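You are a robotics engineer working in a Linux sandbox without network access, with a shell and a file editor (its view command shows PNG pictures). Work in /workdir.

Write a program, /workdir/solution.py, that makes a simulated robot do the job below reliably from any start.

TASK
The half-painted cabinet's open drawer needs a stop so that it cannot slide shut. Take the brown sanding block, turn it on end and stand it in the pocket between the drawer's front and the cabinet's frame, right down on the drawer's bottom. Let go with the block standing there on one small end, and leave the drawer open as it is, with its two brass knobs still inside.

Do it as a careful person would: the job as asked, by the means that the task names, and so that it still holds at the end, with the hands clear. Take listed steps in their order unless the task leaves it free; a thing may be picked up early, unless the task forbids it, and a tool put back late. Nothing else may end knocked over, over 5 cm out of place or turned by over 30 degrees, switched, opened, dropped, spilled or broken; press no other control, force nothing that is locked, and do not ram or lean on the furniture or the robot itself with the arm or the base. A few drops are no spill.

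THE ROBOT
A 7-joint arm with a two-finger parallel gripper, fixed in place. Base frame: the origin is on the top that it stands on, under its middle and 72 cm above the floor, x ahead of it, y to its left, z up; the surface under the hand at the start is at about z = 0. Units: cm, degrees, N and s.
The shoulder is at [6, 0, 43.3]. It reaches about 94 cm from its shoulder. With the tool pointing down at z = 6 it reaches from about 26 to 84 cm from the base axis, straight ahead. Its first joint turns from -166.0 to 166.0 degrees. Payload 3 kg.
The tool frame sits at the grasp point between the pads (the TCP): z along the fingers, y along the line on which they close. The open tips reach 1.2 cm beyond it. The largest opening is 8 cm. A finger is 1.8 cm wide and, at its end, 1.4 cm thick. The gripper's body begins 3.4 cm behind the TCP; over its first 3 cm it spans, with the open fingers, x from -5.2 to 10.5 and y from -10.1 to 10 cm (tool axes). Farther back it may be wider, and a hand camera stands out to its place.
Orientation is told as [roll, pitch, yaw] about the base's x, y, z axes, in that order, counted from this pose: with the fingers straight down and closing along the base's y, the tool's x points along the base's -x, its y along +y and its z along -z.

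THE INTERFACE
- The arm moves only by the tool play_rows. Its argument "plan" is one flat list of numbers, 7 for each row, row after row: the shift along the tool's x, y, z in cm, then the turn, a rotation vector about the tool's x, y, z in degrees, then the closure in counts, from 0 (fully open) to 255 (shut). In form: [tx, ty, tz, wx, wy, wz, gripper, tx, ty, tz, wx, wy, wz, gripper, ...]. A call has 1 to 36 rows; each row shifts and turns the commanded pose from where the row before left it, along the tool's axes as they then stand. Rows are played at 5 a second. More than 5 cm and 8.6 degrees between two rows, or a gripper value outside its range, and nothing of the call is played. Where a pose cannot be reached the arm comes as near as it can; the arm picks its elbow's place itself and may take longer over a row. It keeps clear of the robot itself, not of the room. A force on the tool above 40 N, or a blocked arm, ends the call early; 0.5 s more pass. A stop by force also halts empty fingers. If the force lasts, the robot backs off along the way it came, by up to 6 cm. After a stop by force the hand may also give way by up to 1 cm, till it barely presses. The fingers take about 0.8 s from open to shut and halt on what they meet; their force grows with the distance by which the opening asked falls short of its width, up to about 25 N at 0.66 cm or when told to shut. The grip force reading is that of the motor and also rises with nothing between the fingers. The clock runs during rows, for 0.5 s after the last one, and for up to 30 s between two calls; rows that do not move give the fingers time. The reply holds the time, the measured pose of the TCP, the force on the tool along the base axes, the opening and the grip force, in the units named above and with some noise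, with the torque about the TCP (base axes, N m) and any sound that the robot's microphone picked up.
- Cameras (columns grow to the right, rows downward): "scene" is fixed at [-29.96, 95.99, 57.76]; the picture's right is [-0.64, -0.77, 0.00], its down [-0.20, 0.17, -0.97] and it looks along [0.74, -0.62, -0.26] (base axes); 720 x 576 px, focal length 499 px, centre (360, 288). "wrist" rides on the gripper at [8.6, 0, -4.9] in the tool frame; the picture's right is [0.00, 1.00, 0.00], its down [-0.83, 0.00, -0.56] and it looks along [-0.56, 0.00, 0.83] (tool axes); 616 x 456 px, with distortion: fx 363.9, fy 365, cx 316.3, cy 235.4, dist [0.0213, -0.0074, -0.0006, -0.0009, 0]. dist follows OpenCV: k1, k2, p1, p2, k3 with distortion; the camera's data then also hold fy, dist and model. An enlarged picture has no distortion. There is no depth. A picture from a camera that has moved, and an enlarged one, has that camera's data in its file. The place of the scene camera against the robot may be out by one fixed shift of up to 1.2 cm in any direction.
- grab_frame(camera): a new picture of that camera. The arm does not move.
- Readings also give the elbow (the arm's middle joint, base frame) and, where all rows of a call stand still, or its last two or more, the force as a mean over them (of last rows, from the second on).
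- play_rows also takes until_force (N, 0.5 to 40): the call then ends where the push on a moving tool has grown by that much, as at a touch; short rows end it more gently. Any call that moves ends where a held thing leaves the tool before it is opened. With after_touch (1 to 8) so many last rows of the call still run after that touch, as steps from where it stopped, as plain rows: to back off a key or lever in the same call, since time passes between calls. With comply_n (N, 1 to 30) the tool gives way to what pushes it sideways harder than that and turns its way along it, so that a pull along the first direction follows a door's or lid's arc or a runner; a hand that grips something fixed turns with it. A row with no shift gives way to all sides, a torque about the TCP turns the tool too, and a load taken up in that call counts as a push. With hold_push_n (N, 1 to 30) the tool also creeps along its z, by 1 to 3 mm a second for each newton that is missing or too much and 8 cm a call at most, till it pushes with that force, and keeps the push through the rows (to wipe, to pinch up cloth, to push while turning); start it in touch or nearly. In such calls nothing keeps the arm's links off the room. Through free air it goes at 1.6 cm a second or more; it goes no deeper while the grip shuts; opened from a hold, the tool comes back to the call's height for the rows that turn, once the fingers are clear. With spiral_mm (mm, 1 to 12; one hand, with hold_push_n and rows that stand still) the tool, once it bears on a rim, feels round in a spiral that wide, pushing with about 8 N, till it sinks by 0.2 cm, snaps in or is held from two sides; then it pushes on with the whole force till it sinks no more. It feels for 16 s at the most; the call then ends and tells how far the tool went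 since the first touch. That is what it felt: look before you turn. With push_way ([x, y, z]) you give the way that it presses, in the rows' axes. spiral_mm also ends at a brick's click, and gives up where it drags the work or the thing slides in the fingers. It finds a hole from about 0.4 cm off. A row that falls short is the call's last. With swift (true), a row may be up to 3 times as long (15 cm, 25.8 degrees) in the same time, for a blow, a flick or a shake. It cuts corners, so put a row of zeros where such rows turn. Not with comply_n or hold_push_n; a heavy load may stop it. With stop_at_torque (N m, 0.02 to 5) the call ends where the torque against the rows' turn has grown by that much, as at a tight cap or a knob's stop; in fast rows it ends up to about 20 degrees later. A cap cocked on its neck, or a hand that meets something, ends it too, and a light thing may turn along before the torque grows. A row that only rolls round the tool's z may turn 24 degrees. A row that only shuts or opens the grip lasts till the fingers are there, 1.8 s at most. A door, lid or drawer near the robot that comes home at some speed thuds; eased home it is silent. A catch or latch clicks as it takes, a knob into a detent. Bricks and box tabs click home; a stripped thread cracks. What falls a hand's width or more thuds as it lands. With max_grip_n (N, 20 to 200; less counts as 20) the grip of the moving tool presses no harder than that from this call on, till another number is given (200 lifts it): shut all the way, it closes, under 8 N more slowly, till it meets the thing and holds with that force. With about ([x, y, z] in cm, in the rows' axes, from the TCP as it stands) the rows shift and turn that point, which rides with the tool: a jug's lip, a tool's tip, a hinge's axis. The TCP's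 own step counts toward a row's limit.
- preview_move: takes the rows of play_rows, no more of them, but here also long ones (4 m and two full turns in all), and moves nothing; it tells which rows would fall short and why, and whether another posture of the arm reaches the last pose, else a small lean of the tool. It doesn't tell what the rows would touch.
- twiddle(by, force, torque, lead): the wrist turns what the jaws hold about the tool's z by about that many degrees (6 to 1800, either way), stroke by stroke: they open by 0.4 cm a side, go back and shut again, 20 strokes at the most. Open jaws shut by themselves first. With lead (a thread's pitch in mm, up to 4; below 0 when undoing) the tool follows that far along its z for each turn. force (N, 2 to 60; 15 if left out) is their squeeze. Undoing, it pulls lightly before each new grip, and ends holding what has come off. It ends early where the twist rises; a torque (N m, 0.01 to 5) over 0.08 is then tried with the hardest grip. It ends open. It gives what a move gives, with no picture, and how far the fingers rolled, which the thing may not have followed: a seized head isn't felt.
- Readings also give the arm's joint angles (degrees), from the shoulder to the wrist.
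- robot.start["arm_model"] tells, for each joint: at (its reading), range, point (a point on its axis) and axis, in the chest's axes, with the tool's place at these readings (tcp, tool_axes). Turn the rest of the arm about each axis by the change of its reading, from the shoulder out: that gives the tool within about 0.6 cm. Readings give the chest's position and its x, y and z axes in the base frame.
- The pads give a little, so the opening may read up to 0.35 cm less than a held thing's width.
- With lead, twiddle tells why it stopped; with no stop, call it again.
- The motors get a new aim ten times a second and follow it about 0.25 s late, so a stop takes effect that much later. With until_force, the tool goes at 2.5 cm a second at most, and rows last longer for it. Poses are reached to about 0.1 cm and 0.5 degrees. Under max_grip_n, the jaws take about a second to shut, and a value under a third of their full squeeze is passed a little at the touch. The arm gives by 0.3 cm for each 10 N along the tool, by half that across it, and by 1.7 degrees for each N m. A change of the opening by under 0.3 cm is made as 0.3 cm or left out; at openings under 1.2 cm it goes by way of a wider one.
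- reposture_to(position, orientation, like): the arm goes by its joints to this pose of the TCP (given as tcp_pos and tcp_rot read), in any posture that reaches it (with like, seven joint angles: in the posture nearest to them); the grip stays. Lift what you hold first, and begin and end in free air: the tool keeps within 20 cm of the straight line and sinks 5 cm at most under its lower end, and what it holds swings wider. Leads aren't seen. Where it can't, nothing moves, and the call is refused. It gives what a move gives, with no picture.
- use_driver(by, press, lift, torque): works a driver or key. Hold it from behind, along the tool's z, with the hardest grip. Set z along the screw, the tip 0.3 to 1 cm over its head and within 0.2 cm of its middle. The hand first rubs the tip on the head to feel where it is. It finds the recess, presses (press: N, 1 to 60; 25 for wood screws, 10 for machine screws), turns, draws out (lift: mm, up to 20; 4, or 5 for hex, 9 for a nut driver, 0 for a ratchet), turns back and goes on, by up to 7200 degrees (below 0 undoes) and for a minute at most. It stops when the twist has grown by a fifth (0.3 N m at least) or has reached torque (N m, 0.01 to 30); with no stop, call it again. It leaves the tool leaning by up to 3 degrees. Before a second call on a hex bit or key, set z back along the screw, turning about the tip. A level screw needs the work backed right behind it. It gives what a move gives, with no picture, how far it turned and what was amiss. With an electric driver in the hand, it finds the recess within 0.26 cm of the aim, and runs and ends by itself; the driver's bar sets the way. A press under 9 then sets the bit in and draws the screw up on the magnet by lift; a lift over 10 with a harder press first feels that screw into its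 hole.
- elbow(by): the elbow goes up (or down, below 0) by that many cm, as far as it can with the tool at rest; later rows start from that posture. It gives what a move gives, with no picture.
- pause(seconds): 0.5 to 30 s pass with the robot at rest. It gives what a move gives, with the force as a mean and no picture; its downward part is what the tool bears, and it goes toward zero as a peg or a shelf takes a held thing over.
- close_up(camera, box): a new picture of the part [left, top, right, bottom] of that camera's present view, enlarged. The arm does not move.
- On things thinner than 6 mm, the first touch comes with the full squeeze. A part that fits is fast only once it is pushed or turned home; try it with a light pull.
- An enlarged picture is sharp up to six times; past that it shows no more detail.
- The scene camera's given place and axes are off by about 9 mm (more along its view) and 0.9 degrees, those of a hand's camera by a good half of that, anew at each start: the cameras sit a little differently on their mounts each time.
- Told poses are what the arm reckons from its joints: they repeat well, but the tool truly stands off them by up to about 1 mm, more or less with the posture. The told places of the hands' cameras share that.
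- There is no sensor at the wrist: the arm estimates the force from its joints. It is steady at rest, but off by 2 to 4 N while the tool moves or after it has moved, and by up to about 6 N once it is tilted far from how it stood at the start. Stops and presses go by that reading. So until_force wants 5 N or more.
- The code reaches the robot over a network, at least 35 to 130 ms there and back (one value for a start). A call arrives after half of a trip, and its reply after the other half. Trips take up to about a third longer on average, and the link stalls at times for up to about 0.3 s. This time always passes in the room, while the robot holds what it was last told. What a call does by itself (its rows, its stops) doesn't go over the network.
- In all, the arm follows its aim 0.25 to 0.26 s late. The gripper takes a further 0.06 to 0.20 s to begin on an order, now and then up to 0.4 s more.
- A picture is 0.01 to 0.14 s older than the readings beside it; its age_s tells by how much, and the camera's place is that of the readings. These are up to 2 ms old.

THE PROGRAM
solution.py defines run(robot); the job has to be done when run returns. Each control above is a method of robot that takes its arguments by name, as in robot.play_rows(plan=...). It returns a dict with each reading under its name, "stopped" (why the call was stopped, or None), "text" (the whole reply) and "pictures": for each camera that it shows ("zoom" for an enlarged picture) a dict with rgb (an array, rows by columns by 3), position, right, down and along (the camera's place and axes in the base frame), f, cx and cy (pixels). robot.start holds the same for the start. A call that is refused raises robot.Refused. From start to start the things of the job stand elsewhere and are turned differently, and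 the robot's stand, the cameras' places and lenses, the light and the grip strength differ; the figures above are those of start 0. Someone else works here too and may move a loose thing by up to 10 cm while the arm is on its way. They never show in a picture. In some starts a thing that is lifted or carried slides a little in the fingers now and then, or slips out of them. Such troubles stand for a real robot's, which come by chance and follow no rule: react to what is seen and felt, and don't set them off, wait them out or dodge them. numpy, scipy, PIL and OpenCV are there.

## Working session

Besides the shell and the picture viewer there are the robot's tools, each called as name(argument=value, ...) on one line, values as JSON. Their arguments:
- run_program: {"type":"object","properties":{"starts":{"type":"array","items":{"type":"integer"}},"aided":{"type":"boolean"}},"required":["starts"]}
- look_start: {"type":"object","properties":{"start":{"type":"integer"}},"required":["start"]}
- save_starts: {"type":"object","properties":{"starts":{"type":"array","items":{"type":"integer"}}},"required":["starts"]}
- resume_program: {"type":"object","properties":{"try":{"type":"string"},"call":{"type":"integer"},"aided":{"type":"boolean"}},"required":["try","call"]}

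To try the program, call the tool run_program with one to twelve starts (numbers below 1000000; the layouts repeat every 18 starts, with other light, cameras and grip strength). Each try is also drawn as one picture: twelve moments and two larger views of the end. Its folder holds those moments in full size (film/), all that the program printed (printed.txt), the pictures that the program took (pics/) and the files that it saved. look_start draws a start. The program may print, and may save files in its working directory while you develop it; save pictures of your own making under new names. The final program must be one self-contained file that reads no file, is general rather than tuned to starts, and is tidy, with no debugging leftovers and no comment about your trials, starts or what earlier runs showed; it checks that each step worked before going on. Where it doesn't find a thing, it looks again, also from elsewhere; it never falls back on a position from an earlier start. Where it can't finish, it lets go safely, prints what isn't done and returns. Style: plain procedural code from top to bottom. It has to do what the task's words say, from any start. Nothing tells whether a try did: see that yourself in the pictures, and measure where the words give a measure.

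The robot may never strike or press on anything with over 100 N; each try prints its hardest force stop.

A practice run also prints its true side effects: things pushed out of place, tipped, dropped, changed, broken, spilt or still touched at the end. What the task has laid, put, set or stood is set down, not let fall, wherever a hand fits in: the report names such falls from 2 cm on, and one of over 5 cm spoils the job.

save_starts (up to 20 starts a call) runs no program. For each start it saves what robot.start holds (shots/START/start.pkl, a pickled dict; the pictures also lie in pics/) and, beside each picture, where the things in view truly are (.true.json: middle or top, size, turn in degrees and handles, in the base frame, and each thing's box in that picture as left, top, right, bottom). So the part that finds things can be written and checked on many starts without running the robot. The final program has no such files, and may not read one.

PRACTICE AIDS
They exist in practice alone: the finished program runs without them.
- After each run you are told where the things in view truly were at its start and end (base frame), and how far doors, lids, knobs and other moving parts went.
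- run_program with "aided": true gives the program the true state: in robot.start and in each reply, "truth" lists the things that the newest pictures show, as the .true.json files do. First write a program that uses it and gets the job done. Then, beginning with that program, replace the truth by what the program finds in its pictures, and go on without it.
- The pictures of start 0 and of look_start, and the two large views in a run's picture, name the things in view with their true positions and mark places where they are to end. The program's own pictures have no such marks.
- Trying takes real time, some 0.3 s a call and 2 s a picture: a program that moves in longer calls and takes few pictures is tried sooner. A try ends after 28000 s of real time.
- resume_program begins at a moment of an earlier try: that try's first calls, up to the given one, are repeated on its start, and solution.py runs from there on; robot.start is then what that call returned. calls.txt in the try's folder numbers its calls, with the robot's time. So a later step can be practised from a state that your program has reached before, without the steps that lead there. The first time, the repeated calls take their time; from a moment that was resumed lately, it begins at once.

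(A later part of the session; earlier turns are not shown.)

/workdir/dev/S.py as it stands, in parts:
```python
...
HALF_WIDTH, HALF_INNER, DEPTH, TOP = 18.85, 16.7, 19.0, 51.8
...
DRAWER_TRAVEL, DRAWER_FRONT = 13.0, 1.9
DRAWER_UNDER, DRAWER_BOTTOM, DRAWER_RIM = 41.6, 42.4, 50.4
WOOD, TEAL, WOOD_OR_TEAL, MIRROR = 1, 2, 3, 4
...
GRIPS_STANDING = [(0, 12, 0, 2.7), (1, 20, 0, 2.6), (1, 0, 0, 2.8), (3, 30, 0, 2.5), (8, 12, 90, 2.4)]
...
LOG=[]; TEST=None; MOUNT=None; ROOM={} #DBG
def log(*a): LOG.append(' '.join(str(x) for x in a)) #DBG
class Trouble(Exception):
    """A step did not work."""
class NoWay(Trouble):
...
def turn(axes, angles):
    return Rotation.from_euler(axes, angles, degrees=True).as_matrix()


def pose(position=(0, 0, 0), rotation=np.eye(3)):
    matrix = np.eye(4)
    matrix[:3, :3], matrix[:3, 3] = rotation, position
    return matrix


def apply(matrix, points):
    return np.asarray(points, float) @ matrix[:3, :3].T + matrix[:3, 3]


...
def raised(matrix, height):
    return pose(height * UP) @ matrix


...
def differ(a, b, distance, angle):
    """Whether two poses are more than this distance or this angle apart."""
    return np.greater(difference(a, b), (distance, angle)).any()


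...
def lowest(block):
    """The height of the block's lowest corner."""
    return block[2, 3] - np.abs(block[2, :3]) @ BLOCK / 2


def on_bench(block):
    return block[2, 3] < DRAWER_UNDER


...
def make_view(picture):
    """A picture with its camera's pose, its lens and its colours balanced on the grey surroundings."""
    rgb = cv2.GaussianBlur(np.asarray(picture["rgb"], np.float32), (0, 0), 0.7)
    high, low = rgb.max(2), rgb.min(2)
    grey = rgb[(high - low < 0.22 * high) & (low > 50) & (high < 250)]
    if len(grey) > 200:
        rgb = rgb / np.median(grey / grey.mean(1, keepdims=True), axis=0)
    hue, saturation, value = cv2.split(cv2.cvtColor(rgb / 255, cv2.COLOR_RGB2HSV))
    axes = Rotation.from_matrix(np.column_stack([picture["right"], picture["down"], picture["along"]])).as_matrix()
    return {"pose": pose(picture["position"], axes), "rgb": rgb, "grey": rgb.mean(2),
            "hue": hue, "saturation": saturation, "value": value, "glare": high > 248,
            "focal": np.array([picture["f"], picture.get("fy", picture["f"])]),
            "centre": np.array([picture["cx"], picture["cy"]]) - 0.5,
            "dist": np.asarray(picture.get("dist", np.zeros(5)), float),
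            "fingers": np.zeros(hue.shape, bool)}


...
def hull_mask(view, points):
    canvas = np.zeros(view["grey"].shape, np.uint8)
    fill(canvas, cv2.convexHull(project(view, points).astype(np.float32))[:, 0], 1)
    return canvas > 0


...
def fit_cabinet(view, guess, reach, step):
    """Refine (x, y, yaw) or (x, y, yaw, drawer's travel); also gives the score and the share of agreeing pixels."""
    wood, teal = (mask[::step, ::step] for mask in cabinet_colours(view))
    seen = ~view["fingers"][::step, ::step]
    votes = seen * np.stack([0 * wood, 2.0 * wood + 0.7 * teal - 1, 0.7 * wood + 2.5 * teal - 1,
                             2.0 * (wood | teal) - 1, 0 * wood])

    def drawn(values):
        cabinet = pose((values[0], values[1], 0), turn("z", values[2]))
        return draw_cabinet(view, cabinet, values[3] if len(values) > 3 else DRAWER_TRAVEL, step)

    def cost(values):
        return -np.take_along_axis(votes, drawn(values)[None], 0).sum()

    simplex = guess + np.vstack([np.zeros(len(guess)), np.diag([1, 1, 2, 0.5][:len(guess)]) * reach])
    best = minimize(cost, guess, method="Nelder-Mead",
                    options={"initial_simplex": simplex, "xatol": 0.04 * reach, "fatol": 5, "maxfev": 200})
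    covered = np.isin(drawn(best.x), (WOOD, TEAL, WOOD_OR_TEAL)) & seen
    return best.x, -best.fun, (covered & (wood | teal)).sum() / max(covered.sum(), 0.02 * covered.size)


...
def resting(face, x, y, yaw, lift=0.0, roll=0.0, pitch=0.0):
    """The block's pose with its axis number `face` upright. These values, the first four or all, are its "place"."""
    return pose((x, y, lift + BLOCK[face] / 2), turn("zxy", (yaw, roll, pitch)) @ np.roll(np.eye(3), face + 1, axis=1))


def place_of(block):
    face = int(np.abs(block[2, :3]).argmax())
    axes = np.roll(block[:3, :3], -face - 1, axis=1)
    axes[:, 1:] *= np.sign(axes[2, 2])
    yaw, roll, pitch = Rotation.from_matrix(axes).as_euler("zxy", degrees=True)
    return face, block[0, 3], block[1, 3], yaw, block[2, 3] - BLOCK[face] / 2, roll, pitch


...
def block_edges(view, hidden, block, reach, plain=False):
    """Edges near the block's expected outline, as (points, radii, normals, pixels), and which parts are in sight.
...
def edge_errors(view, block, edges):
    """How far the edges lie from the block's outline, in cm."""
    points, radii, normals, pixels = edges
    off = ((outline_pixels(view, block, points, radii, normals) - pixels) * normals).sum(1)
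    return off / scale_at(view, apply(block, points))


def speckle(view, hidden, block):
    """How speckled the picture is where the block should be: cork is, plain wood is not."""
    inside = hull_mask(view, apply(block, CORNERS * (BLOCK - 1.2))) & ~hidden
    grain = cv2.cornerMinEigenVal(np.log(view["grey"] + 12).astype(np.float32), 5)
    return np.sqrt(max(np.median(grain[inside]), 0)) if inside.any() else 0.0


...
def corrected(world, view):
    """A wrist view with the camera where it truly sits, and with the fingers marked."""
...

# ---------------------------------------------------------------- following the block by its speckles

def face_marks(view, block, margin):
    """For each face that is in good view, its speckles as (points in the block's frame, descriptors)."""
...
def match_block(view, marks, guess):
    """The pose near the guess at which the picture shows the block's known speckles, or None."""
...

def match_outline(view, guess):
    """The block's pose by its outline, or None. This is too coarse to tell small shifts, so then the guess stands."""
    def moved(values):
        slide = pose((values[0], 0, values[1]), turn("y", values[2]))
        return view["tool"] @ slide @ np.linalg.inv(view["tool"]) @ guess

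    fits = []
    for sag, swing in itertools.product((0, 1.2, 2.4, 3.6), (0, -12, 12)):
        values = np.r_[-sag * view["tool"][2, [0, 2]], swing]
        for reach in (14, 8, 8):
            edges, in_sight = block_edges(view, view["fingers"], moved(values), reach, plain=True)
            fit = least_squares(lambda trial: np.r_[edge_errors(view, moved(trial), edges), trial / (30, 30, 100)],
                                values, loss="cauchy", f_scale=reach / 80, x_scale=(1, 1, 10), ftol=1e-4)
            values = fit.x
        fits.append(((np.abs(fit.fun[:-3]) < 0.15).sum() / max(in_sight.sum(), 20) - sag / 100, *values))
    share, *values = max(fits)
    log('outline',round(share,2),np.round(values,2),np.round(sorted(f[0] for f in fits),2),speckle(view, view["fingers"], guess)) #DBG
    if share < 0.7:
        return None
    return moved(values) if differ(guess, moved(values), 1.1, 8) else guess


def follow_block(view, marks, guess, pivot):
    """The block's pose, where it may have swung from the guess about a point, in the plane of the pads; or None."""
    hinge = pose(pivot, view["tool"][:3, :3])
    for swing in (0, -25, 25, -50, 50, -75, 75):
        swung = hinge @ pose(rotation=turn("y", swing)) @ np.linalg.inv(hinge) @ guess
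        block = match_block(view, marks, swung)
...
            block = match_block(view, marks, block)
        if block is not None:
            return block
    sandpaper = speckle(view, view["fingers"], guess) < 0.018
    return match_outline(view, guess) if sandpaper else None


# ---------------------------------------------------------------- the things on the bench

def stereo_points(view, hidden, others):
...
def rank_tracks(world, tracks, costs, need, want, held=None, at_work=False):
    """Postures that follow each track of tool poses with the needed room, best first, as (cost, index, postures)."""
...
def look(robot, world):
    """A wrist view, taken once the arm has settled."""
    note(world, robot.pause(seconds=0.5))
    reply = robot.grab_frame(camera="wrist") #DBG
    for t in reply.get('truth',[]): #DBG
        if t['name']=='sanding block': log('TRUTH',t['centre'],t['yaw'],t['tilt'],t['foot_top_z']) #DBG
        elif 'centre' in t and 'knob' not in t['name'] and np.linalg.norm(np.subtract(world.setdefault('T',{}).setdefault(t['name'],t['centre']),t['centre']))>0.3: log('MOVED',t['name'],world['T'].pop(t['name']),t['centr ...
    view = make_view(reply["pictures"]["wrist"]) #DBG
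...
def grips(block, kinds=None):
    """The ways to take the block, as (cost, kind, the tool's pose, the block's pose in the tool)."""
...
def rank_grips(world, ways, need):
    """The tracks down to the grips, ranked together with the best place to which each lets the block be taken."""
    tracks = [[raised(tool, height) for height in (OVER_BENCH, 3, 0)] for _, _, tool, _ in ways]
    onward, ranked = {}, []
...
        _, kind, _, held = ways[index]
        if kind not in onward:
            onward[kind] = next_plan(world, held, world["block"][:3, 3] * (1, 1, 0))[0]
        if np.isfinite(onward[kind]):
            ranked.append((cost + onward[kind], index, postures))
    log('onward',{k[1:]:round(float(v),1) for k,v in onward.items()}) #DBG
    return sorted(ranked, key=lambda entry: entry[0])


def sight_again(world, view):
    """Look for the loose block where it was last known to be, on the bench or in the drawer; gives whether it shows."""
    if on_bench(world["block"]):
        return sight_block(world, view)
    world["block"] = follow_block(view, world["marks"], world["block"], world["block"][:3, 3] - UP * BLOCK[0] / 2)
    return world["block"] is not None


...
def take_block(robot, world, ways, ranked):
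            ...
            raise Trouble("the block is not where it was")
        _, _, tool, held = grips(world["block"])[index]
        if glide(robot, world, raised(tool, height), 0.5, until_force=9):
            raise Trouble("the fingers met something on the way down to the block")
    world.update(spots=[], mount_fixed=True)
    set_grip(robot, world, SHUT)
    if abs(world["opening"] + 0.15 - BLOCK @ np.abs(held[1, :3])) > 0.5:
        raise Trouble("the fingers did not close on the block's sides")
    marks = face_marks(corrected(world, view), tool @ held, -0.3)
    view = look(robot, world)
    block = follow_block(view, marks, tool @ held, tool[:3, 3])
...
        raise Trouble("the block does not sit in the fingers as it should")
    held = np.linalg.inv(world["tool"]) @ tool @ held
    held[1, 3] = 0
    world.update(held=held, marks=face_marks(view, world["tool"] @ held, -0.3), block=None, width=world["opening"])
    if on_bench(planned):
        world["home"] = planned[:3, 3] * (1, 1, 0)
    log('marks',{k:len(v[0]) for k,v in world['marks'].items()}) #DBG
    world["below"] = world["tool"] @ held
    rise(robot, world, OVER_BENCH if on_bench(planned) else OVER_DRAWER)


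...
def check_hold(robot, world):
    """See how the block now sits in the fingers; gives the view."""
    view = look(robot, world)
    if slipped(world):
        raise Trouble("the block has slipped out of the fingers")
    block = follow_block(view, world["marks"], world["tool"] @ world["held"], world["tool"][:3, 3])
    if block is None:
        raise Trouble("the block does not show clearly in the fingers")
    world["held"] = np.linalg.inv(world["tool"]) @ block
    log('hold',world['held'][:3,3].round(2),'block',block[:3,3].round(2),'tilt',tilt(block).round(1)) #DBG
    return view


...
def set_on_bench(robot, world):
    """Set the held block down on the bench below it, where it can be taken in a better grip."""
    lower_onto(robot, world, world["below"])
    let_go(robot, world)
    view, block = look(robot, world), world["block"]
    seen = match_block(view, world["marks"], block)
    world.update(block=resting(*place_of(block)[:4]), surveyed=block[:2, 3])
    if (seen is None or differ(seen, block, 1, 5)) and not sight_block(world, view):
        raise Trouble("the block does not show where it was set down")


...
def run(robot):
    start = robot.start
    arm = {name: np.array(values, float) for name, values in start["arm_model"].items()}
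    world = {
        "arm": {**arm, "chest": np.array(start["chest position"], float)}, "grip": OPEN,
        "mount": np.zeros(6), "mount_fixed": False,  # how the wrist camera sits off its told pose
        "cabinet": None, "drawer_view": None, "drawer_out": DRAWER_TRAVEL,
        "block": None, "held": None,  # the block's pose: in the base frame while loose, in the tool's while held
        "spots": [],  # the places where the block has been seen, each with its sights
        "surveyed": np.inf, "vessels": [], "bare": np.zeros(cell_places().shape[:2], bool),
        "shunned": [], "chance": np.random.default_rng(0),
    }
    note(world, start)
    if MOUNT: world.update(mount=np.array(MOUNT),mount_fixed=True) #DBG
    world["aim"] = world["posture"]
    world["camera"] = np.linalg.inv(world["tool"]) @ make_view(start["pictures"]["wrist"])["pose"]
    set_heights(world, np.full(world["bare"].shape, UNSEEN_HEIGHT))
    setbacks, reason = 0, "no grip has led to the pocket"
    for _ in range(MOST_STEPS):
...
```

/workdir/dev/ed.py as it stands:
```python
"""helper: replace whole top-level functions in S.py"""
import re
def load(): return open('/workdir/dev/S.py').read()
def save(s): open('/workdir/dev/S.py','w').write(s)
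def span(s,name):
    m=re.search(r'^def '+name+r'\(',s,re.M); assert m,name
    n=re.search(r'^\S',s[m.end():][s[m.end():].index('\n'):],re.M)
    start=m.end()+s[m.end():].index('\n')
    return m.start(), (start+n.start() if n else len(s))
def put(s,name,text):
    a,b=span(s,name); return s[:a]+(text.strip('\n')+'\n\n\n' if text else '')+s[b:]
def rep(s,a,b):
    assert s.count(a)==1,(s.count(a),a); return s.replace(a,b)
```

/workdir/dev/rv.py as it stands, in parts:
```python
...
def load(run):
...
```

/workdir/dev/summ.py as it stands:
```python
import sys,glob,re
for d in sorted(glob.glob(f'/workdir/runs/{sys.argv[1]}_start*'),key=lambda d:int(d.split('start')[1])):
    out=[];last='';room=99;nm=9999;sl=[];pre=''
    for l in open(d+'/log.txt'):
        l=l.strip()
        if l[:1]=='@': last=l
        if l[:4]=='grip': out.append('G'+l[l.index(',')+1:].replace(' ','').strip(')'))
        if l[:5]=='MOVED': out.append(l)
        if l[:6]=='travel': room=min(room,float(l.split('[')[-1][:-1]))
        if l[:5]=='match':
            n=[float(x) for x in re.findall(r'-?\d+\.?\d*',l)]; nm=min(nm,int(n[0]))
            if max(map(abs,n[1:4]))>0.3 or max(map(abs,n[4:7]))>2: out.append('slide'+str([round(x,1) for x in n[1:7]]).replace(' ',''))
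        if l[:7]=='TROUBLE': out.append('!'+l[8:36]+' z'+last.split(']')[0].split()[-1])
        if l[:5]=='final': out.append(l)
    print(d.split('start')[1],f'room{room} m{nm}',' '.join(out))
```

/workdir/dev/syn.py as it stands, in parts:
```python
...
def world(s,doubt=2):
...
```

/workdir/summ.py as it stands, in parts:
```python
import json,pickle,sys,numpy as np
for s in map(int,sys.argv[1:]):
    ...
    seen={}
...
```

```bash
cd /workdir/dev; cat > e4.py <<'EOF'
from ed import *
s=load()
s=s.replace('"fingers"','"covered"')
s=rep(s,'''    covered = np.isin(drawn(best.x), (WOOD, TEAL, WOOD_OR_TEAL)) & seen
    return best.x, -best.fun, (covered & (wood | teal)).sum() / max(covered.sum(), 0.02 * covered.size)''',
'''    claimed = np.isin(drawn(best.x), (WOOD, TEAL, WOOD_OR_TEAL)) & seen
    return best.x, -best.fun, (claimed & (wood | teal)).sum() / max(claimed.sum(), 0.02 * claimed.size)''')
s=put(s,'match_outline','''def match_outline(view, guess):
    """The block's pose by its outline, or None. This is coarse, so the guess stands unless it is clearly off."""
    def moved(values):
        slide = pose((values[0], 0, values[1]), turn("y", values[2]))
        return view["tool"] @ slide @ np.linalg.inv(view["tool"]) @ guess

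    def errors(values):
        return np.r_[edge_errors(view, moved(values), edges), values / (30, 30, 100)]

    fits = [(0.55, None)]
    for sag, swing in itertools.product((0, 1.2, 2.4, 3.6), (0, -12, 12)):
        values = np.r_[-sag * view["tool"][2, [0, 2]], swing]
        for reach in (14, 8, 8):
            edges, in_sight = block_edges(view, view["covered"], moved(values), reach, plain=True)
            values = least_squares(errors, values, loss="cauchy", f_scale=reach / 80, x_scale=(1, 1, 10), ftol=1e-4).x
        share = (np.abs(edge_errors(view, moved(values), edges)) < 0.15).sum() / max(in_sight.sum(), 12)
        fits.append((share - 0.15, moved(values)) if differ(guess, moved(values), 1.1, 8) else (share, guess))
        log('  fit',round(share,2),in_sight.sum(),np.round(values,2)) #DBG
    log('outline',max([0]+[round(f[0],2) for f in fits if f[1] is guess]),max([0]+[round(f[0],2) for f in fits[1:] if f[1] is not guess]),speckle(view, view["covered"], guess)) #DBG
    return max(fits, key=lambda fit: fit[0])[1]


def shows_cork(view, block):
    """Whether the camera faces speckled cork rather than the plain sandpaper side."""
    return speckle(view, view["covered"], block) > 0.018
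''')
s=put(s,'follow_block','''def follow_block(world, view, guess, pivot):
    """The block's pose, where it may have swung from the guess about a point, in the plane of the pads; or None."""
    if not on_bench(guess) and lowest(guess) < DRAWER_RIM:  # The drawer's front hides its lower end.
        front = itertools.product((0, DRAWER_FRONT + 0.4), (-HALF_INNER, HALF_INNER), (DRAWER_BOTTOM, DRAWER_RIM + 0.3))
        front = apply(world["cabinet"] @ pose((-world["drawer_out"], 0, 0)), list(front))
        view = {**view, "covered": view["covered"] | hull_mask(view, front)}
    for swing in (0, -25, 25, -50, 50, -75, 75):
        hinge = pose(pivot, view["tool"][:3, :3])
        swung = hinge @ pose(rotation=turn("y", swing)) @ np.linalg.inv(hinge) @ guess
        block = match_block(view, world["marks"], swung)
        if block is not None and differ(block, swung, 1, 3):
            block = match_block(view, world["marks"], block)
        if block is not None:
            return block
    return None if shows_cork(view, guess) else match_outline(view, guess)
'''.replace('''    for swing in (0, -25, 25, -50, 50, -75, 75):
        hinge = pose(pivot, view["tool"][:3, :3])
''','''    hinge = pose(pivot, view["tool"][:3, :3])
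    for swing in (0, -25, 25, -50, 50, -75, 75):
'''))
s=rep(s,'follow_block(view, world["marks"], world["block"]','follow_block(world, view, world["block"]')
s=rep(s,'follow_block(view, world["marks"], world["tool"]','follow_block(world, view, world["tool"]')
s=rep(s,'''    marks = face_marks(corrected(world, view), tool @ held, -0.3)
    view = look(robot, world)
    block = follow_block(view, marks, tool @ held, tool[:3, 3])
    if block is None or differ(block, tool @ held, 1.2, 10):
        raise Trouble("the block does not sit in the fingers as it should")
    held = np.linalg.inv(world["tool"]) @ tool @ held
''','''    world.update(block=tool @ held, marks=face_marks(corrected(world, view), tool @ held, -0.3))
    view = look(robot, world)
    block = follow_block(world, view, world["block"], tool[:3, 3])
    if block is None or differ(block, world["block"], 1.2, 10):
        raise Trouble("the block does not sit in the fingers as it should")
    held = np.linalg.inv(world["tool"]) @ world["block"]
''')
s=rep(s,'''    world.update(block=resting(*place_of(block)[:4]), surveyed=block[:2, 3])
''','''    world.update(block=resting(*place_of(block)[:4]), surveyed=block[:2, 3],
                 cork_side=(view["pose"] - block)[:2, 3] * (1 if shows_cork(view, block) else -1))
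''')
s=rep(s,'''    onward, ranked = {}, []
    for cost, index, postures in rank_tracks(world, tracks, [way[0] for way in ways], need, 2.5, at_work=True):
''','''    # The camera, which is on the tool's x side, follows a standing block best by its cork side.
    costs = [cost + 6 * (kind in GRIPS_STANDING and tool[:2, 0] @ world["cork_side"] < 0) for cost, kind, tool, _ in ways]
    onward, ranked = {}, []
    for cost, index, postures in rank_tracks(world, tracks, costs, need, 2.5, at_work=True):
''')
s=rep(s,'''        "spots": [],  # the places where the block has been seen, each with its sights
''','''        "spots": [],  # the places where the block has been seen, each with its sights
        "cork_side": np.zeros(2),
''')
s=rep(s,'following the block by its speckles','following the block close up')
save(s)
EOF
python e4.py; python mk.py; cat rv.py | head -40; grep -n "shows_cork" S.py
```

```text
unused globals ['run']
1470 lines
import pickle, numpy as np, cv2, json, glob, re, S
from PIL import Image
np.set_printoptions(suppress=True,linewidth=200,precision=2)
def load(run):
    d='/workdir/runs/'+run
    w=pickle.load(open(d+'/world.pkl','rb')); S.set_heights(w,w['heights']); w['spots']=[]; w['mount_fixed']=False
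    views=[]
    for f in sorted(glob.glob(d+'/pics/*_wrist.png'))[1:]:
        def get(f=f,opening=8.0):
            p=json.load(open(f[:-4]+'.json')); p['rgb']=np.array(Image.open(f).convert('RGB'))
            v=S.make_view(p); return {**v,'told':v['pose'],'tool':v['pose']@np.linalg.inv(w['camera']),'opening':opening,'raw':p['rgb']}
        views.append(get)
    return w,views
def looks(run):
    """(getter, opening, truth) for each wrist look"""
    d='/workdir/runs/'+run
    w,V=load(run)
    lines=[l for l in open(d+'/log.txt').read().split('\n') if not l.startswith('MOVED')]
    num=lambda l:[float(x) for x in re.findall(r'-?\d+\.?\d*',l)]
    E=[(num(lines[i-1]),num(l)) for i,l in enumerate(lines) if l.startswith('TRUTH')]
    out=[];k=0
    for g,f in zip(V,sorted(glob.glob(d+'/pics/*_wrist.json'))[1:]):
        p=json.load(open(f)); tool=S.pose(p['position'],np.column_stack([p['right'],p['down'],p['along']]))@np.linalg.inv(w['camera'])
        if k<len(E) and np.linalg.norm(tool[:3,3]-E[k][0][1:4])<0.15: out.append((g,E[k][0][10],E[k][1])); k+=1
        else: out.append((g,8.0,None))
    return w,out
589:def shows_cork(view, block):
608:    return None if shows_cork(view, guess) else match_outline(view, guess)
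1352:                 cork_side=(view["pose"] - block)[:2, 3] * (1 if shows_cork(view, block) else -1))
```

```bash
cd /workdir/dev; cat > ol2.py <<'EOF'
from rv import *
import sys,time
run=sys.argv[1]
d='../runs/'+run
w,V=load(run); w['mount_fixed']=True
lines=open(d+'/log.txt').read().split('\n')
num=lambda l:[float(x) for x in re.findall(r'-?\d+\.?\d*',l)]
w['mount']=np.array([num(l) for l in lines if l[:6]=='adjust'][-1][-7:-1])
R=[num(l) for l in lines if l[:4]=='   @']
b=S.resting(0,0,0,0); held=[g for g in S.grips(b) if g[1][1]==12 and g[1][2]==0][0][3]
files=sorted(glob.glob(d+'/pics/*_wrist.png'))[1:]
w['marks']={}
for g,f in zip(V,files):
    n=int(f.split('/')[-1][:3])
    if n<int(sys.argv[2]): continue
    v=g(opening=6.05)
    # fingers shut?  dark pad next to the block
    r=min(R,key=lambda r:np.linalg.norm(v['tool'][:3,3]-r[1:4]))
    if r[10]>7: continue
    v=S.corrected(w,v); out=[]
    for off in (0,2.5):
        S.LOG.clear(); guess=S.raised(v['tool']@held,off); t0=time.time()
        b=S.follow_block(w,v,guess,v['tool'][:3,3])
        out.append((S.LOG[-1][8:24] if S.LOG else '-',None if b is None else (b-v['tool']@held)[:3,3].round(1).tolist()))
    print(n,v['tool'][2,3].round(1),out,round(time.time()-t0,1))
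EOF
python ol2.py 022_start31 70
```

```text
80 15.8 [('0.72 0.35 0.0126', [0.0, 0.0, 0.0]), ('0.38 0.63 0.0124', [-0.0, 0.0, 0.2])] 0.6
88 62.2 [('0.83 0 0.0075741', [0.0, 0.0, 0.0]), ('0.31 0.65 0.0074', [0.0, -0.0, 0.2])] 0.6
91 56.2 [('0.91 0.48 0.0076', [0.0, 0.0, 0.0]), ('0.6 0.82 0.00738', [0.0, -0.0, 0.3])] 0.5
95 51.8 [('0.71 0.1 0.00832', [0.0, 0.0, 0.0]), ('0.71 0.1 0.00831', [0.0, 0.0, 2.5])] 0.5
99 50.7 [('0.33 0.18 0.0088', None), ('0.42 0.27 0.0088', None)] 0.5
103 53.7 [('0.78 0.35 0.0081', [0.0, 0.0, 0.0]), ('0.5 0.66 0.00776', [-0.0, -0.0, 0.2])] 0.5
108 62.1 [('0.86 0.48 0.0077', [0.0, 0.0, 0.0]), ('0.31 0.74 0.0075', [0.0, -0.0, 0.2])] 0.5
112 56.1 [('0.91 0.46 0.0076', [0.0, 0.0, 0.0]), ('0.61 0.79 0.0073', [0.0, -0.0, 0.3])] 0.5
115 51.7 [('0.77 0.77 0.0083', [0.4, 0.0, 7.5]), ('0.69 0.06 0.0083', [0.0, 0.0, 2.5])] 0.5
121 57.8 [('0.91 0 0.0076592', [0.0, 0.0, 0.0]), ('0.5 0.76 0.00753', [0.0, -0.0, 0.5])] 0.5
127 62.1 [('0.86 0 0.0071875', [0.0, 0.0, 0.0]), ('0.31 0.71 0.0070', [-0.0, -0.0, 0.3])] 0.5
130 56.1 [('0.89 0.43 0.0079', [0.0, 0.0, 0.0]), ('0.6 0.82 0.00763', [-0.0, -0.0, 0.3])] 0.6
134 51.8 [('0.71 0.56 0.0080', [0.0, 0.0, 0.0]), ('0.64 0.85 0.0080', [0.3, -0.0, 8.3])] 0.5
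137 50.7 [('0.25 0.18 0.0084', None), ('0.33 0.18 0.0084', None)] 0.5
185 15.8 [('0.69 0.46 0.0106', [0.0, 0.0, 0.0]), ('0.42 0.71 0.0106', [0.6, -0.2, 0.0])] 0.5
193 62.2 [('0.69 0.18 0.0078', [0.0, 0.0, 0.0]), ('0.38 0.59 0.0076', [0.1, 0.0, 0.2])] 0.6
196 56.2 [('0.94 0.45 0.0083', [0.0, 0.0, 0.0]), ('0.64 0.79 0.0081', [-0.0, -0.0, 0.2])] 0.6
200 52.0 [('0.64 0 0.0084213', [0.0, 0.0, 0.0]), ('0.69 0.06 0.0082', [0.0, 0.0, 2.5])] 0.6
203 50.7 [('0.25 0.35 0.0089', None), ('0.33 0.27 0.0089', None)] 0.5
210 59.7 [('0.83 0.42 0.0076', [0.0, 0.0, 0.0]), ('0.42 0.65 0.0075', [0.0, -0.0, 0.2])] 0.6
213 62.3 [('0.92 0 0.0074703', [0.0, 0.0, 0.0]), ('0.35 0.7 0.00729', [-0.0, 0.0, 0.2])] 0.6
216 56.3 [('0.83 0.38 0.0074', [0.0, 0.0, 0.0]), ('0.5 0.71 0.00717', [-0.0, -0.0, 0.3])] 0.6
219 51.9 [('0.8 0.85 0.00857', [0.2, -0.1, 6.3]), ('0.62 0.85 0.0084', [0.3, -0.2, 9.3])] 0.5
223 50.7 [('0.33 0.27 0.0083', None), ('0.42 0.27 0.0083', None)] 0.5
245 8.3 [('0.71 0.17 0.0147', [0.0, 0.0, 0.0]), ('0.38 0.6 0.01457', [-0.0, 0.2, 0.9])] 0.5
248 15.8 [('0.67 0.3 0.01416', [0.0, 0.0, 0.0]), ('0.38 0.66 0.0143', [-0.0, 0.1, 0.9])] 0.5
255 62.1 [('0.77 0 0.0075029', [0.0, 0.0, 0.0]), ('0.35 0.62 0.0074', [0.1, 0.0, 0.2])] 0.6
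258 62.1 [('0.8 0.55 0.00755', [0.0, 0.0, 0.0]), ('0.38 0.63 0.0074', [0.0, 0.0, 0.2])] 0.6
261 62.1 [('0.81 0 0.0073874', [0.0, 0.0, 0.0]), ('0.31 0.61 0.0072', [0.1, -0.0, 0.6])] 0.6
265 56.2 [('0.86 0.46 0.0074', [0.0, 0.0, 0.0]), ('0.54 0.67 0.0072', [0.1, -0.0, 0.3])] 0.5
268 51.8 [('0.71 0.78 0.0084', [0.3, -0.1, 7.7]), ('0.77 0 0.0084168', [0.0, 0.0, 2.5])] 0.5
271 50.7 [('0.33 0.27 0.0090', None), ('0.33 0.27 0.0090', None)] 0.5
277 59.6 [('0.72 0.48 0.0078', [0.0, 0.0, 0.0]), ('0.42 0.56 0.0076', [-0.5, 0.1, 0.6])] 0.6
282 62.1 [('0.8 0.1 0.007742', [0.0, 0.0, 0.0]), ('0.31 0.68 0.0076', [0.1, 0.0, 0.2])] 0.6
285 56.2 [('0.81 0.37 0.0081', [0.0, 0.0, 0.0]), ('0.42 0.69 0.0079', [0.1, 0.0, 0.9])] 0.6
288 51.9 [('0.71 0.78 0.0087', [0.3, -0.0, 6.0]), ('0.71 0.85 0.0087', [0.5, -0.0, 8.5])] 0.5
292 50.6 [('0.25 0.1 0.00910', None), ('0.25 0.1 0.00910', None)] 0.5
316 8.3 [('0.81 0 0.0116046', [0.0, 0.0, 0.0]), ('0.27 0.53 0.0113', None)] 0.5
328 62.2 [('0.83 0.2 0.00765', [0.0, 0.0, 0.0]), ('0.42 0.66 0.0075', [0.0, -0.0, 0.1])] 0.6
331 56.2 [('0.85 0.52 0.0079', [0.0, 0.0, 0.0]), ('0.66 0.85 0.0077', [-0.0, 0.0, 0.4])] 0.5
334 52.0 [('0.73 0.85 0.0085', [0.2, -0.1, 5.7]), ('0.57 0.77 0.0084', [0.5, -0.1, 8.6])] 0.5
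337 50.7 [('0.5 0.35 0.00896', None), ('0.5 0.35 0.00895', None)] 0.6
343 56.7 [('0.85 0.44 0.0074', [0.0, 0.0, 0.0]), ('0.31 0.73 0.0072', [-0.6, 0.1, 0.8])] 0.5
347 61.9 [('0.92 0 0.0075140', [0.0, 0.0, 0.0]), ('0.42 0.73 0.0073', [-0.0, 0.0, 0.1])] 0.6
350 55.9 [('0.86 0.45 0.0075', [0.0, 0.0, 0.0]), ('0.54 0.71 0.0072', [0.0, 0.0, 0.1])] 0.6
353 51.5 [('0.62 0.77 0.0081', [0.3, -0.0, 6.8]), ('0.67 0.6 0.00814', [0.0, 0.0, 2.5])] 0.5
356 50.7 [('0.5 0.35 0.00900', None), ('0.5 0.35 0.00899', None)] 0.5
362 56.8 [('0.89 0.27 0.0073', [0.0, 0.0, 0.0]), ('0.42 0.7 0.00715', [-0.0, 0.0, 0.3])] 0.5
366 62.2 [('0.86 0 0.0070137', [0.0, 0.0, 0.0]), ('0.35 0.77 0.0068', [-0.0, -0.0, 0.1])] 0.6
369 56.2 [('0.78 0.44 0.0078', [0.0, 0.0, 0.0]), ('0.54 0.7 0.00764', [-0.0, -0.0, 0.3])] 0.6
372 51.9 [('0.73 0.85 0.0080', [0.3, 0.0, 6.3]), ('0.85 0.77 0.0079', [0.0, 0.0, 2.5])] 0.6
375 50.8 [('0.5 0.43 0.00841', None), ('0.5 0.43 0.00841', None)] 0.6
```

```bash
cd /workdir/dev; cat > e5.py <<'EOF'
from ed import *
s=load()
s=rep(s,'max(in_sight.sum(), 12)','max(in_sight.sum(), 20)')
s=put(s,'follow_block','''def follow_block(view, marks, guess, pivot):
    """The block's pose, where it may have swung from the guess about a point, in the plane of the pads; or None."""
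    hinge = pose(pivot, view["tool"][:3, :3])
    for swing in (0, -25, 25, -50, 50, -75, 75):
        swung = hinge @ pose(rotation=turn("y", swing)) @ np.linalg.inv(hinge) @ guess
        block = match_block(view, marks, swung)
        if block is not None and differ(block, swung, 1, 3):
            block = match_block(view, marks, block)
        if block is not None:
            return block
    if shows_cork(view, guess):
        return None
    if not on_bench(guess) and view["pose"][2, 3] < DRAWER_RIM + 7:
        return guess  # From so low the drawer's front hides the outline, and touch has to tell.
    return match_outline(view, guess)
''')
s=rep(s,'follow_block(world, view, world["block"], world','follow_block(view, world["marks"], world["block"], world')
s=rep(s,'follow_block(world, view, world["tool"]','follow_block(view, world["marks"], world["tool"]')
s=rep(s,'''    world.update(block=tool @ held, marks=face_marks(corrected(world, view), tool @ held, -0.3))
    view = look(robot, world)
    block = follow_block(world, view, world["block"], tool[:3, 3])
    if block is None or differ(block, world["block"], 1.2, 10):
        raise Trouble("the block does not sit in the fingers as it should")
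    held = np.linalg.inv(world["tool"]) @ world["block"]
''','''    marks = face_marks(corrected(world, view), tool @ held, -0.3)
    view = look(robot, world)
    block = follow_block(view, marks, tool @ held, tool[:3, 3])
    if block is None or differ(block, tool @ held, 1.2, 10):
        raise Trouble("the block does not sit in the fingers as it should")
    held = np.linalg.inv(world["tool"]) @ tool @ held
''')
s=rep(s,'''    costs = [cost + 6 * (kind in GRIPS_STANDING and tool[:2, 0] @ world["cork_side"] < 0) for cost, kind, tool, _ in ways]
''','''    costs = [cost + 6 * (kind in GRIPS_STANDING and tool[:2, 0] @ world["cork_side"] < 0)
             for cost, kind, tool, _ in ways]
''')
save(s)
EOF
python e5.py; python mk.py; awk 'length>120 && !/#DBG/ {print FILENAME": "FNR": "length}' S.py
cat > hook_sand.py <<'EOF'
MOST_SETBACKS=5
_sb=set_on_bench
def set_on_bench(robot,world):
    try: _sb(robot,world)
    finally: world['cork_side']=-world['cork_side']
EOF
sed 's/cost + 6 \* (kind/cost + 30 * (kind/' S.py | cat - hook_sand.py > ../solution.py; grep -c "cost + 30" ../solution.py
# speckle values in the view after setting down (cork vs. sandpaper)
grep -h outline ../runs/02[12]_start*/log.txt | awk '{print $NF}' | sort -n | tail -3
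```

```text
unused globals ['run']
1471 lines
1
0.013274567
0.014188067
0.014781222
```

run_program(starts=[31,25,22,23,19,7], aided=true)

```text
start 31: the program ran to its end; ended at 153 s after 97 calls; force stops 0; side effects: none; picture: runs/023_start31/film.png
truly, at the start (base frame, cm): sanding block middle [42.5, -9.4, 1.5], turned 64.0 degrees; drawer top [46.5, -39.8, 42.4], turned -90.0 degrees; spare brass knob middle [45.0, -29.0, 43.7], turned -90.0 degrees; cabinet drawer middle [45.7, -39.8, 45.1], slid to 13.0 (shut 0.0, open 13.0); brass drop pull middle [36.0, -39.9, 44.4], turned to 0.0 degrees (shut 0.0, open 150.0); wet paint brush middle [54.6, -52.3, 53.7], turned 91.0 degrees; spare brass knob middle [45.0, -50.0, 43.7], turned -90.0 degrees; mirrored cabinet middle [61.5, -39.8, 34.1], turned -90.0 degrees; mirror door middle [52.9, -39.8, 25.1], turned to 0.0 degrees (shut 0.0, open 120.0)
truly, at the end (base frame, cm): sanding block middle [46.7, -40.0, 47.9], turned 0.0 degrees; spare brass knob middle [45.0, -29.0, 43.7], turned -90.0 degrees; wet paint brush middle [54.6, -52.3, 53.7], turned 91.0 degrees; cabinet drawer middle [45.7, -39.8, 45.1], slid to 13.0 (shut 0.0, open 13.0); brass drop pull middle [36.0, -39.9, 44.4], turned to -0.0 degrees (shut 0.0, open 150.0); spare brass knob middle [45.0, -50.0, 43.7], turned -90.0 degrees
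truly, parts that move: cabinet drawer slides from 0 (shut) to 130 (open) mm: 130 at the start, 130 to 130 on the way, 130 at the end; brass drop pull turns from 0 (shut) to 150 (open) degrees: 0 at the start, 0 to 0 on the way, -0 at the end; mirror door turns from 0 (shut) to 120 (open) degrees: 0 at the start, 0 to 0 on the way, 0 at the end; desk fan vanes turns from 0 (shut) to 180 (open) degrees: 0 at the start, 0 to 0 on the way, 0 at the end
Done: the block stands in the pocket, and the drawer is open with both knobs in it.

start 25: the program ran to its end; ended at 260 s after 164 calls; force stops 0; side effects: none; picture: runs/023_start25/film.png
truly, at the start (base frame, cm): sanding block middle [74.7, 14.2, 1.5], turned 9.0 degrees; brass drop pull middle [46.7, -4.1, 44.4], turned to 0.0 degrees (shut 0.0, open 150.0)
truly, at the end (base frame, cm): sanding block middle [104.8, -0.6, 1.5], turned -31.0 degrees; brush water tub middle [74.2, 38.9, 5.0], turned -135.0 degrees; narrow paint brush middle [86.6, 31.1, 0.5], turned -139.0 degrees; wide paint brush middle [91.4, 26.3, 0.8], turned -127.0 degrees; brass drop pull middle [46.7, -4.1, 44.4], turned to 0.0 degrees (shut 0.0, open 150.0); cabinet drawer middle [53.7, -10.9, 45.1], slid to 13.0 (shut 0.0, open 13.0); teal paint jar lid middle [53.0, 21.2, 0.7], turned -135.0 degrees; desk fan vanes middle [117.6, 13.0, 26.5], turned to 0.0 degrees (shut 0.0, open 180.0); mirror door middle [58.7, -16.1, 25.1], turned to 0.0 degrees (shut 0.0, open 120.0); teal paint jar middle [53.7, 5.7, 4.4], turned -155.0 degrees
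truly, parts that move: brass drop pull turns from 0 (shut) to 150 (open) degrees: 0 at the start, 0 to 0 on the way, 0 at the end; cabinet drawer slides from 0 (shut) to 130 (open) mm: 130 at the start, 130 to 130 on the way, 130 at the end; mirror door turns from 0 (shut) to 120 (open) degrees: 0 at the start, 0 to 0 on the way, 0 at the end; desk fan speed dial turns from 0 (shut) to 120 (open) degrees: 0 at the start, 0 to 0 on the way, 0 at the end; desk fan vanes turns from 0 (shut) to 180 (open) degrees: 0 at the start, 0 to 0 on the way, 0 at the end; water mister trigger turns from 0 (shut) to 20 (open) degrees: -0 at the start, -0 to -0 on the way, -0 at the end
Setback: the block is not where it was.
Setback: the block has slipped out of the fingers.
Setback: there is no clear way to the block.
Setback: there is no clear way to the block.
Setback: there is no clear way to the block.
Setback: there is no clear way to the block.
Not done: the block has not been stood in the drawer's pocket; there is no clear way to the block.

start 22: the program ran to its end; ended at 191 s after 136 calls; force stops 0; side effects: none; picture: runs/023_start22/film.png
truly, at the start (base frame, cm): sanding block middle [36.0, 49.1, 1.5], turned -156.0 degrees; brass drop pull middle [36.0, 25.1, 44.4], turned to 0.0 degrees (shut 0.0, open 150.0); cabinet drawer middle [45.7, 25.2, 45.1], slid to 13.0 (shut 0.0, open 13.0); wet paint brush middle [54.6, 12.7, 53.7], turned 91.0 degrees
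truly, at the end (base frame, cm): sanding block middle [46.8, 25.2, 47.9], turned 0.0 degrees; drawer top [46.5, 25.2, 42.4], turned -90.0 degrees; wet paint brush middle [54.6, 12.7, 53.7], turned 91.0 degrees; cabinet drawer middle [45.7, 25.2, 45.1], slid to 13.0 (shut 0.0, open 13.0); brass drop pull middle [36.0, 25.1, 44.4], turned to 0.0 degrees (shut 0.0, open 150.0); spare brass knob middle [45.0, 15.0, 43.7], turned -90.0 degrees; spare brass knob middle [45.0, 36.0, 43.7], turned -90.0 degrees
truly, parts that move: brass drop pull turns from 0 (shut) to 150 (open) degrees: 0 at the start, 0 to 0 on the way, 0 at the end; cabinet drawer slides from 0 (shut) to 130 (open) mm: 130 at the start, 130 to 130 on the way, 130 at the end; mirror door turns from 0 (shut) to 120 (open) degrees: 0 at the start, 0 to 0 on the way, 0 at the end; desk fan speed dial turns from 0 (shut) to 120 (open) degrees: 0 at the start, 0 to 0 on the way, 0 at the end; desk fan vanes turns from 0 (shut) to 180 (open) degrees: 0 at the start, 0 to 0 on the way, 0 at the end; water mister trigger turns from 0 (shut) to 20 (open) degrees: -0 at the start, -0 to -0 on the way, -0 at the end
Setback: the block has slipped out of the fingers.
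Done: the block stands in the pocket, and the drawer is open with both knobs in it.

start 23: the program ran to its end; ended at 138 s after 94 calls; force stops 0; side effects: none; picture: runs/023_start23/film.png
truly, at the start (base frame, cm): sanding block middle [53.7, 4.7, 1.5], turned 121.0 degrees; spare brass knob middle [66.5, -2.8, 43.7], turned -45.0 degrees; brass drop pull middle [67.8, -16.9, 44.4], turned to 0.0 degrees (shut 0.0, open 150.0)
truly, at the end (base frame, cm): sanding block middle [74.0, -7.8, 47.9], turned -135.0 degrees; spare brass knob middle [66.5, -2.8, 43.7], turned -45.0 degrees; wet paint brush middle [89.7, -12.5, 53.7], turned 136.0 degrees; cabinet drawer middle [74.5, -10.0, 45.1], slid to 13.0 (shut 0.0, open 13.0); brass drop pull middle [67.8, -16.9, 44.4], turned to 0.0 degrees (shut 0.0, open 150.0); spare brass knob middle [81.3, -17.7, 43.7], turned -45.0 degrees
truly, parts that move: brass drop pull turns from 0 (shut) to 150 (open) degrees: 0 at the start, 0 to 0 on the way, 0 at the end; cabinet drawer slides from 0 (shut) to 130 (open) mm: 130 at the start, 130 to 130 on the way, 130 at the end; desk fan vanes turns from 0 (shut) to 180 (open) degrees: 0 at the start, 0 to 0 on the way, 0 at the end; mirror door turns from 0 (shut) to 120 (open) degrees: 0 at the start, 0 to 0 on the way, 0 at the end; desk fan speed dial turns from 0 (shut) to 120 (open) degrees: 0 at the start, 0 to 0 on the way, 0 at the end
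Done: the block stands in the pocket, and the drawer is open with both knobs in it.

start 19: the program ran to its end; ended at 172 s after 106 calls; force stops 0; side effects: none; picture: runs/023_start19/film.png
truly, at the start (base frame, cm): sanding block middle [52.8, -40.7, 1.5], turned 150.0 degrees; brass drop pull middle [25.1, -36.0, 44.4], turned to 0.0 degrees (shut 0.0, open 150.0); cabinet drawer middle [25.2, -45.7, 45.1], slid to 13.0 (shut 0.0, open 13.0)
truly, at the end (base frame, cm): sanding block middle [25.3, -46.9, 47.9], turned -90.0 degrees; drawer top [25.2, -46.5, 42.4], turned 180.0 degrees; wet paint brush middle [12.7, -54.6, 53.7], turned 1.0 degrees; cabinet drawer middle [25.2, -45.7, 45.1], slid to 13.0 (shut 0.0, open 13.0); brass drop pull middle [25.1, -36.0, 44.4], turned to 0.0 degrees (shut 0.0, open 150.0); spare brass knob middle [15.0, -45.0, 43.7], turned 180.0 degrees; spare brass knob middle [36.0, -45.0, 43.7], turned 180.0 degrees
truly, parts that move: brass drop pull turns from 0 (shut) to 150 (open) degrees: 0 at the start, 0 to 0 on the way, 0 at the end; cabinet drawer slides from 0 (shut) to 130 (open) mm: 130 at the start, 130 to 130 on the way, 130 at the end; mirror door turns from 0 (shut) to 120 (open) degrees: 0 at the start, 0 to 0 on the way, 0 at the end
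Setback: the block is not where it was.
Done: the block stands in the pocket, and the drawer is open with both knobs in it.

start 7: the program ran to its end; ended at 297 s after 177 calls; force stops 0; side effects: none; picture: runs/023_start7/film.png
truly, at the start (base frame, cm): sanding block middle [74.7, 14.2, 1.5], turned 9.0 degrees; drawer top [54.3, -11.5, 42.4], turned -135.0 degrees; brass drop pull middle [46.7, -4.1, 44.4], turned to 0.0 degrees (shut 0.0, open 150.0); cabinet drawer middle [53.7, -10.9, 45.1], slid to 13.0 (shut 0.0, open 13.0); spare brass knob middle [60.8, -2.8, 43.7], turned -135.0 degrees; spare brass knob middle [46.0, -17.7, 43.7], turned -135.0 degrees; wet paint brush middle [51.1, -26.1, 53.7], turned 46.0 degrees; mirrored cabinet middle [64.9, -22.1, 34.1], turned -135.0 degrees; mirror door middle [58.7, -16.1, 25.1], turned to 0.0 degrees (shut 0.0, open 120.0)
truly, at the end (base frame, cm): sanding block middle [54.6, -11.8, 47.9], turned 135.0 degrees; drawer top [54.3, -11.5, 42.4], turned -135.0 degrees; wet paint brush middle [51.1, -26.1, 53.7], turned 46.0 degrees; cabinet drawer middle [53.7, -10.9, 45.1], slid to 13.0 (shut 0.0, open 13.0); brass drop pull middle [46.7, -4.1, 44.4], turned to 0.0 degrees (shut 0.0, open 150.0); spare brass knob middle [46.0, -17.7, 43.7], turned -135.0 degrees; spare brass knob middle [60.8, -2.8, 43.7], turned -135.0 degrees
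truly, parts that move: brass drop pull turns from 0 (shut) to 150 (open) degrees: 0 at the start, 0 to 0 on the way, 0 at the end; cabinet drawer slides from 0 (shut) to 130 (open) mm: 130 at the start, 130 to 130 on the way, 130 at the end; mirror door turns from 0 (shut) to 120 (open) degrees: 0 at the start, 0 to 0 on the way, 0 at the end; desk fan speed dial turns from 0 (shut) to 120 (open) degrees: 0 at the start, 0 to 0 on the way, 0 at the end; desk fan vanes turns from 0 (shut) to 180 (open) degrees: 0 at the start, 0 to 0 on the way, 0 at the end
Setback: the block has slipped out of the fingers.
Done: the block stands in the pocket, and the drawer is open with both knobs in it.
```

```bash
cd /workdir/dev; python summ.py 023; for d in ../runs/023_*; do echo $d $(grep -h "^outline" $d/log.txt | awk '{printf "%s/%s/%.3f ", $2,$3,$4}'); done
```

```text
7 room1.8 m12 G20,180,2.0 G40,180,2.7 !the block has slipped out of z15.47 G[1.26.90.] G40,180,2.7 G12,0,2.7 final [-5.51  0.01 47.91] 0.4
19 room0.6 m13 G0,180,2.0 !the block is not where it wa z9.4 G35,180,2.7 slide[-0.4,0.0,0.0,-0.5,0.1,-0.3] G12,0,2.7 final [-5.43 -0.   47.96] 0.3
22 room1.1 m35 G0,180,5.0 slide[-0.0,-0.1,0.4,0.1,0.1,-0.0] G40,180,2.7 !the block has slipped out of z8.6 G40,180,2.7 G0,0,2.8 final [-5.38  0.06 47.85] 0.4
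23 room2.6 m24 G40,180,2.7 G0,0,2.8 final [-5.49  1.99 47.9 ] 0.5
25 room2.4 m24 G18,0,2.4 !the block is not where it wa z9.44 G20,180,2.0 slide[0.0,0.0,0.3,0.1,-0.1,-0.0] G40,180,2.7 G0,0,2.8 !the block has slipped out of z45.46 !there is no clear way to the z37.12 !there is no clear way to the z39.41 !there is no clear way to the z39.45 !there is no clear way to the z37.15
31 room2.0 m77 G35,180,2.7 G0,0,2.8 final [-5.48 -0.03 47.87] 0.2
../runs/023_start19 0.82/0.39/0.012 1.0/0.53/0.015 1.0/0.62/0.008 0.82/0.52/0.014
../runs/023_start22 0.91/0.56/0.010
../runs/023_start23 0.87/0.63/0.011
../runs/023_start25
../runs/023_start31 1.0/0.44/0.014 1.0/0.7/0.014 0.8/0.43/0.008 0.91/0.52/0.008 0.87/0.53/0.012
../runs/023_start7 0.64/0.48/0.011
```

```bash
cd /workdir/runs/023_start25; n=$(grep -n "slipped" log.txt | head -1 | cut -d: -f1); sed -n "$((n-26)),$((n+8))p" log.txt | cut -c1-260
```

```text
TRUTH [65.2, 12.9, 5.5] -53.0 90 [0.0, 11.0]
refine 0 [ 65.05  12.85 129.68] 76 76 76 0.012
refine 0 [ 64.98  12.79 129.85   0.12   0.36  -0.83] 76 76 76 0.012
refine 0 [ 65.05  12.85 129.66] 76 76 76 0.012
refine 0 [ 64.98  12.79 129.87   0.12   0.35  -0.81] 76 76 76 0.012
refine 2 [ 72.14  19.31 130.13] 37 74 74 0.035
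refine 2 [ 70.87  17.23 130.34   2.32 -10.59  13.21] 53 75 75 0.038
adjust 1 [  0.    65.06  12.84 129.81] [ 0.48  0.16 -0.13  0.25 -0.27  0.13] 0.05
glide [65.06 12.84  8.2 ] [ 0.   0.  39.8] {'until_force': 9}
   @ 171.9 [65.08, 12.83, 8.17] [0.1, -0.3, 40.1] [1.1, -0.2, -1.8] 7.99 0.1 None []
   @ 173.5 [65.08, 12.81, 8.17] [0.1, -0.3, 40.1] [1.2, -0.3, -1.8] 6.15 45.0 None []
   @ 174.7 [65.08, 12.81, 8.17] [0.1, -0.3, 40.1] [1.3, -0.3, -1.7] 6.15 45.0 None []
TRUTH [65.2, 12.9, 5.5] -115.0 90 [0.0, 11.0]
match 24 [ 0.13 -0.01  0.01 -0.02 -0.21  0.07] 0.47
marks {(2, -1): 1023}
glide [65.08 12.81 15.67] [ 0.1 -0.3 40.1] {}
   @ 176.9 [65.07, 12.82, 15.62] [0.2, -0.3, 40.1] [0.3, 0.2, -0.9] 6.15 45.0 None []
   @ 178.0 [65.1, 12.84, 15.62] [0.1, -0.3, 40.1] [0.2, -0.1, -0.7] 6.15 44.9 None []
TRUTH [65.2, 12.9, 13.0] -175.0 90 [7.5, 18.5]
match 49 [-0.05 -0.02 -0.02  0.29 -0.02 -0.15] 0.45
hold [ 0.03 -0.02  2.62] block [65.1  12.82 13.  ] tilt 0.2
go the pocket 40 10 [1.4 7. ] 6
   @ 180.3 [64.85, 20.01, 19.73] [-0.3, -1.8, 50.7] [1.0, 0.0, -1.2] 6.15 45.2 None []
travel [ 13.  31.   6. 113.  -4.  35. -30.] dev 0.7 elbow [[0.2 0.1]] room [6.4]
   @ 181.8 [69.67, 19.97, 45.46] [-3.8, -13.3, 30.0] [-0.2, -0.2, 4.4] 0.0 0.0 the held thing left the tool; the commanded pose is now the  ['heard: thud']
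travel [  8.   9.  10. 100.  -4.  56.  -5.] dev 4.8 elbow [[2.3 5.6]] room [7.]
TROUBLE the block has slipped out of the fingers
   @ 183.3 [69.61, 19.93, 44.58] [-3.6, -12.5, 30.1] [0.9, 0.3, -0.3] 0.0 32.9 None []
   @ 185.3 [69.61, 19.93, 44.58] [-3.6, -12.5, 30.1] [1.0, 0.3, -0.5] 7.99 0.0 None []
   @ 186.4 [69.61, 19.93, 44.58] [-3.6, -12.5, 30.1] [0.9, 0.2, -0.5] 7.99 0.1 None []
TRUTH [104.8, -0.6, 1.5] -31.0 180 [0.0, 3.0]
refine 2 [105.04  -0.52 148.68] 53 53 53 0.008
refine 2 [103.64   0.01 149.8    1.48   1.44   2.06] 54 54 54 0.009
adjust 1 [  2.   105.04  -0.51 148.86] [ 0.48  0.16 -0.13  0.25 -0.27  0.13] 0.07
go a view of the block 14 64 [5.6 7. ] 3
```

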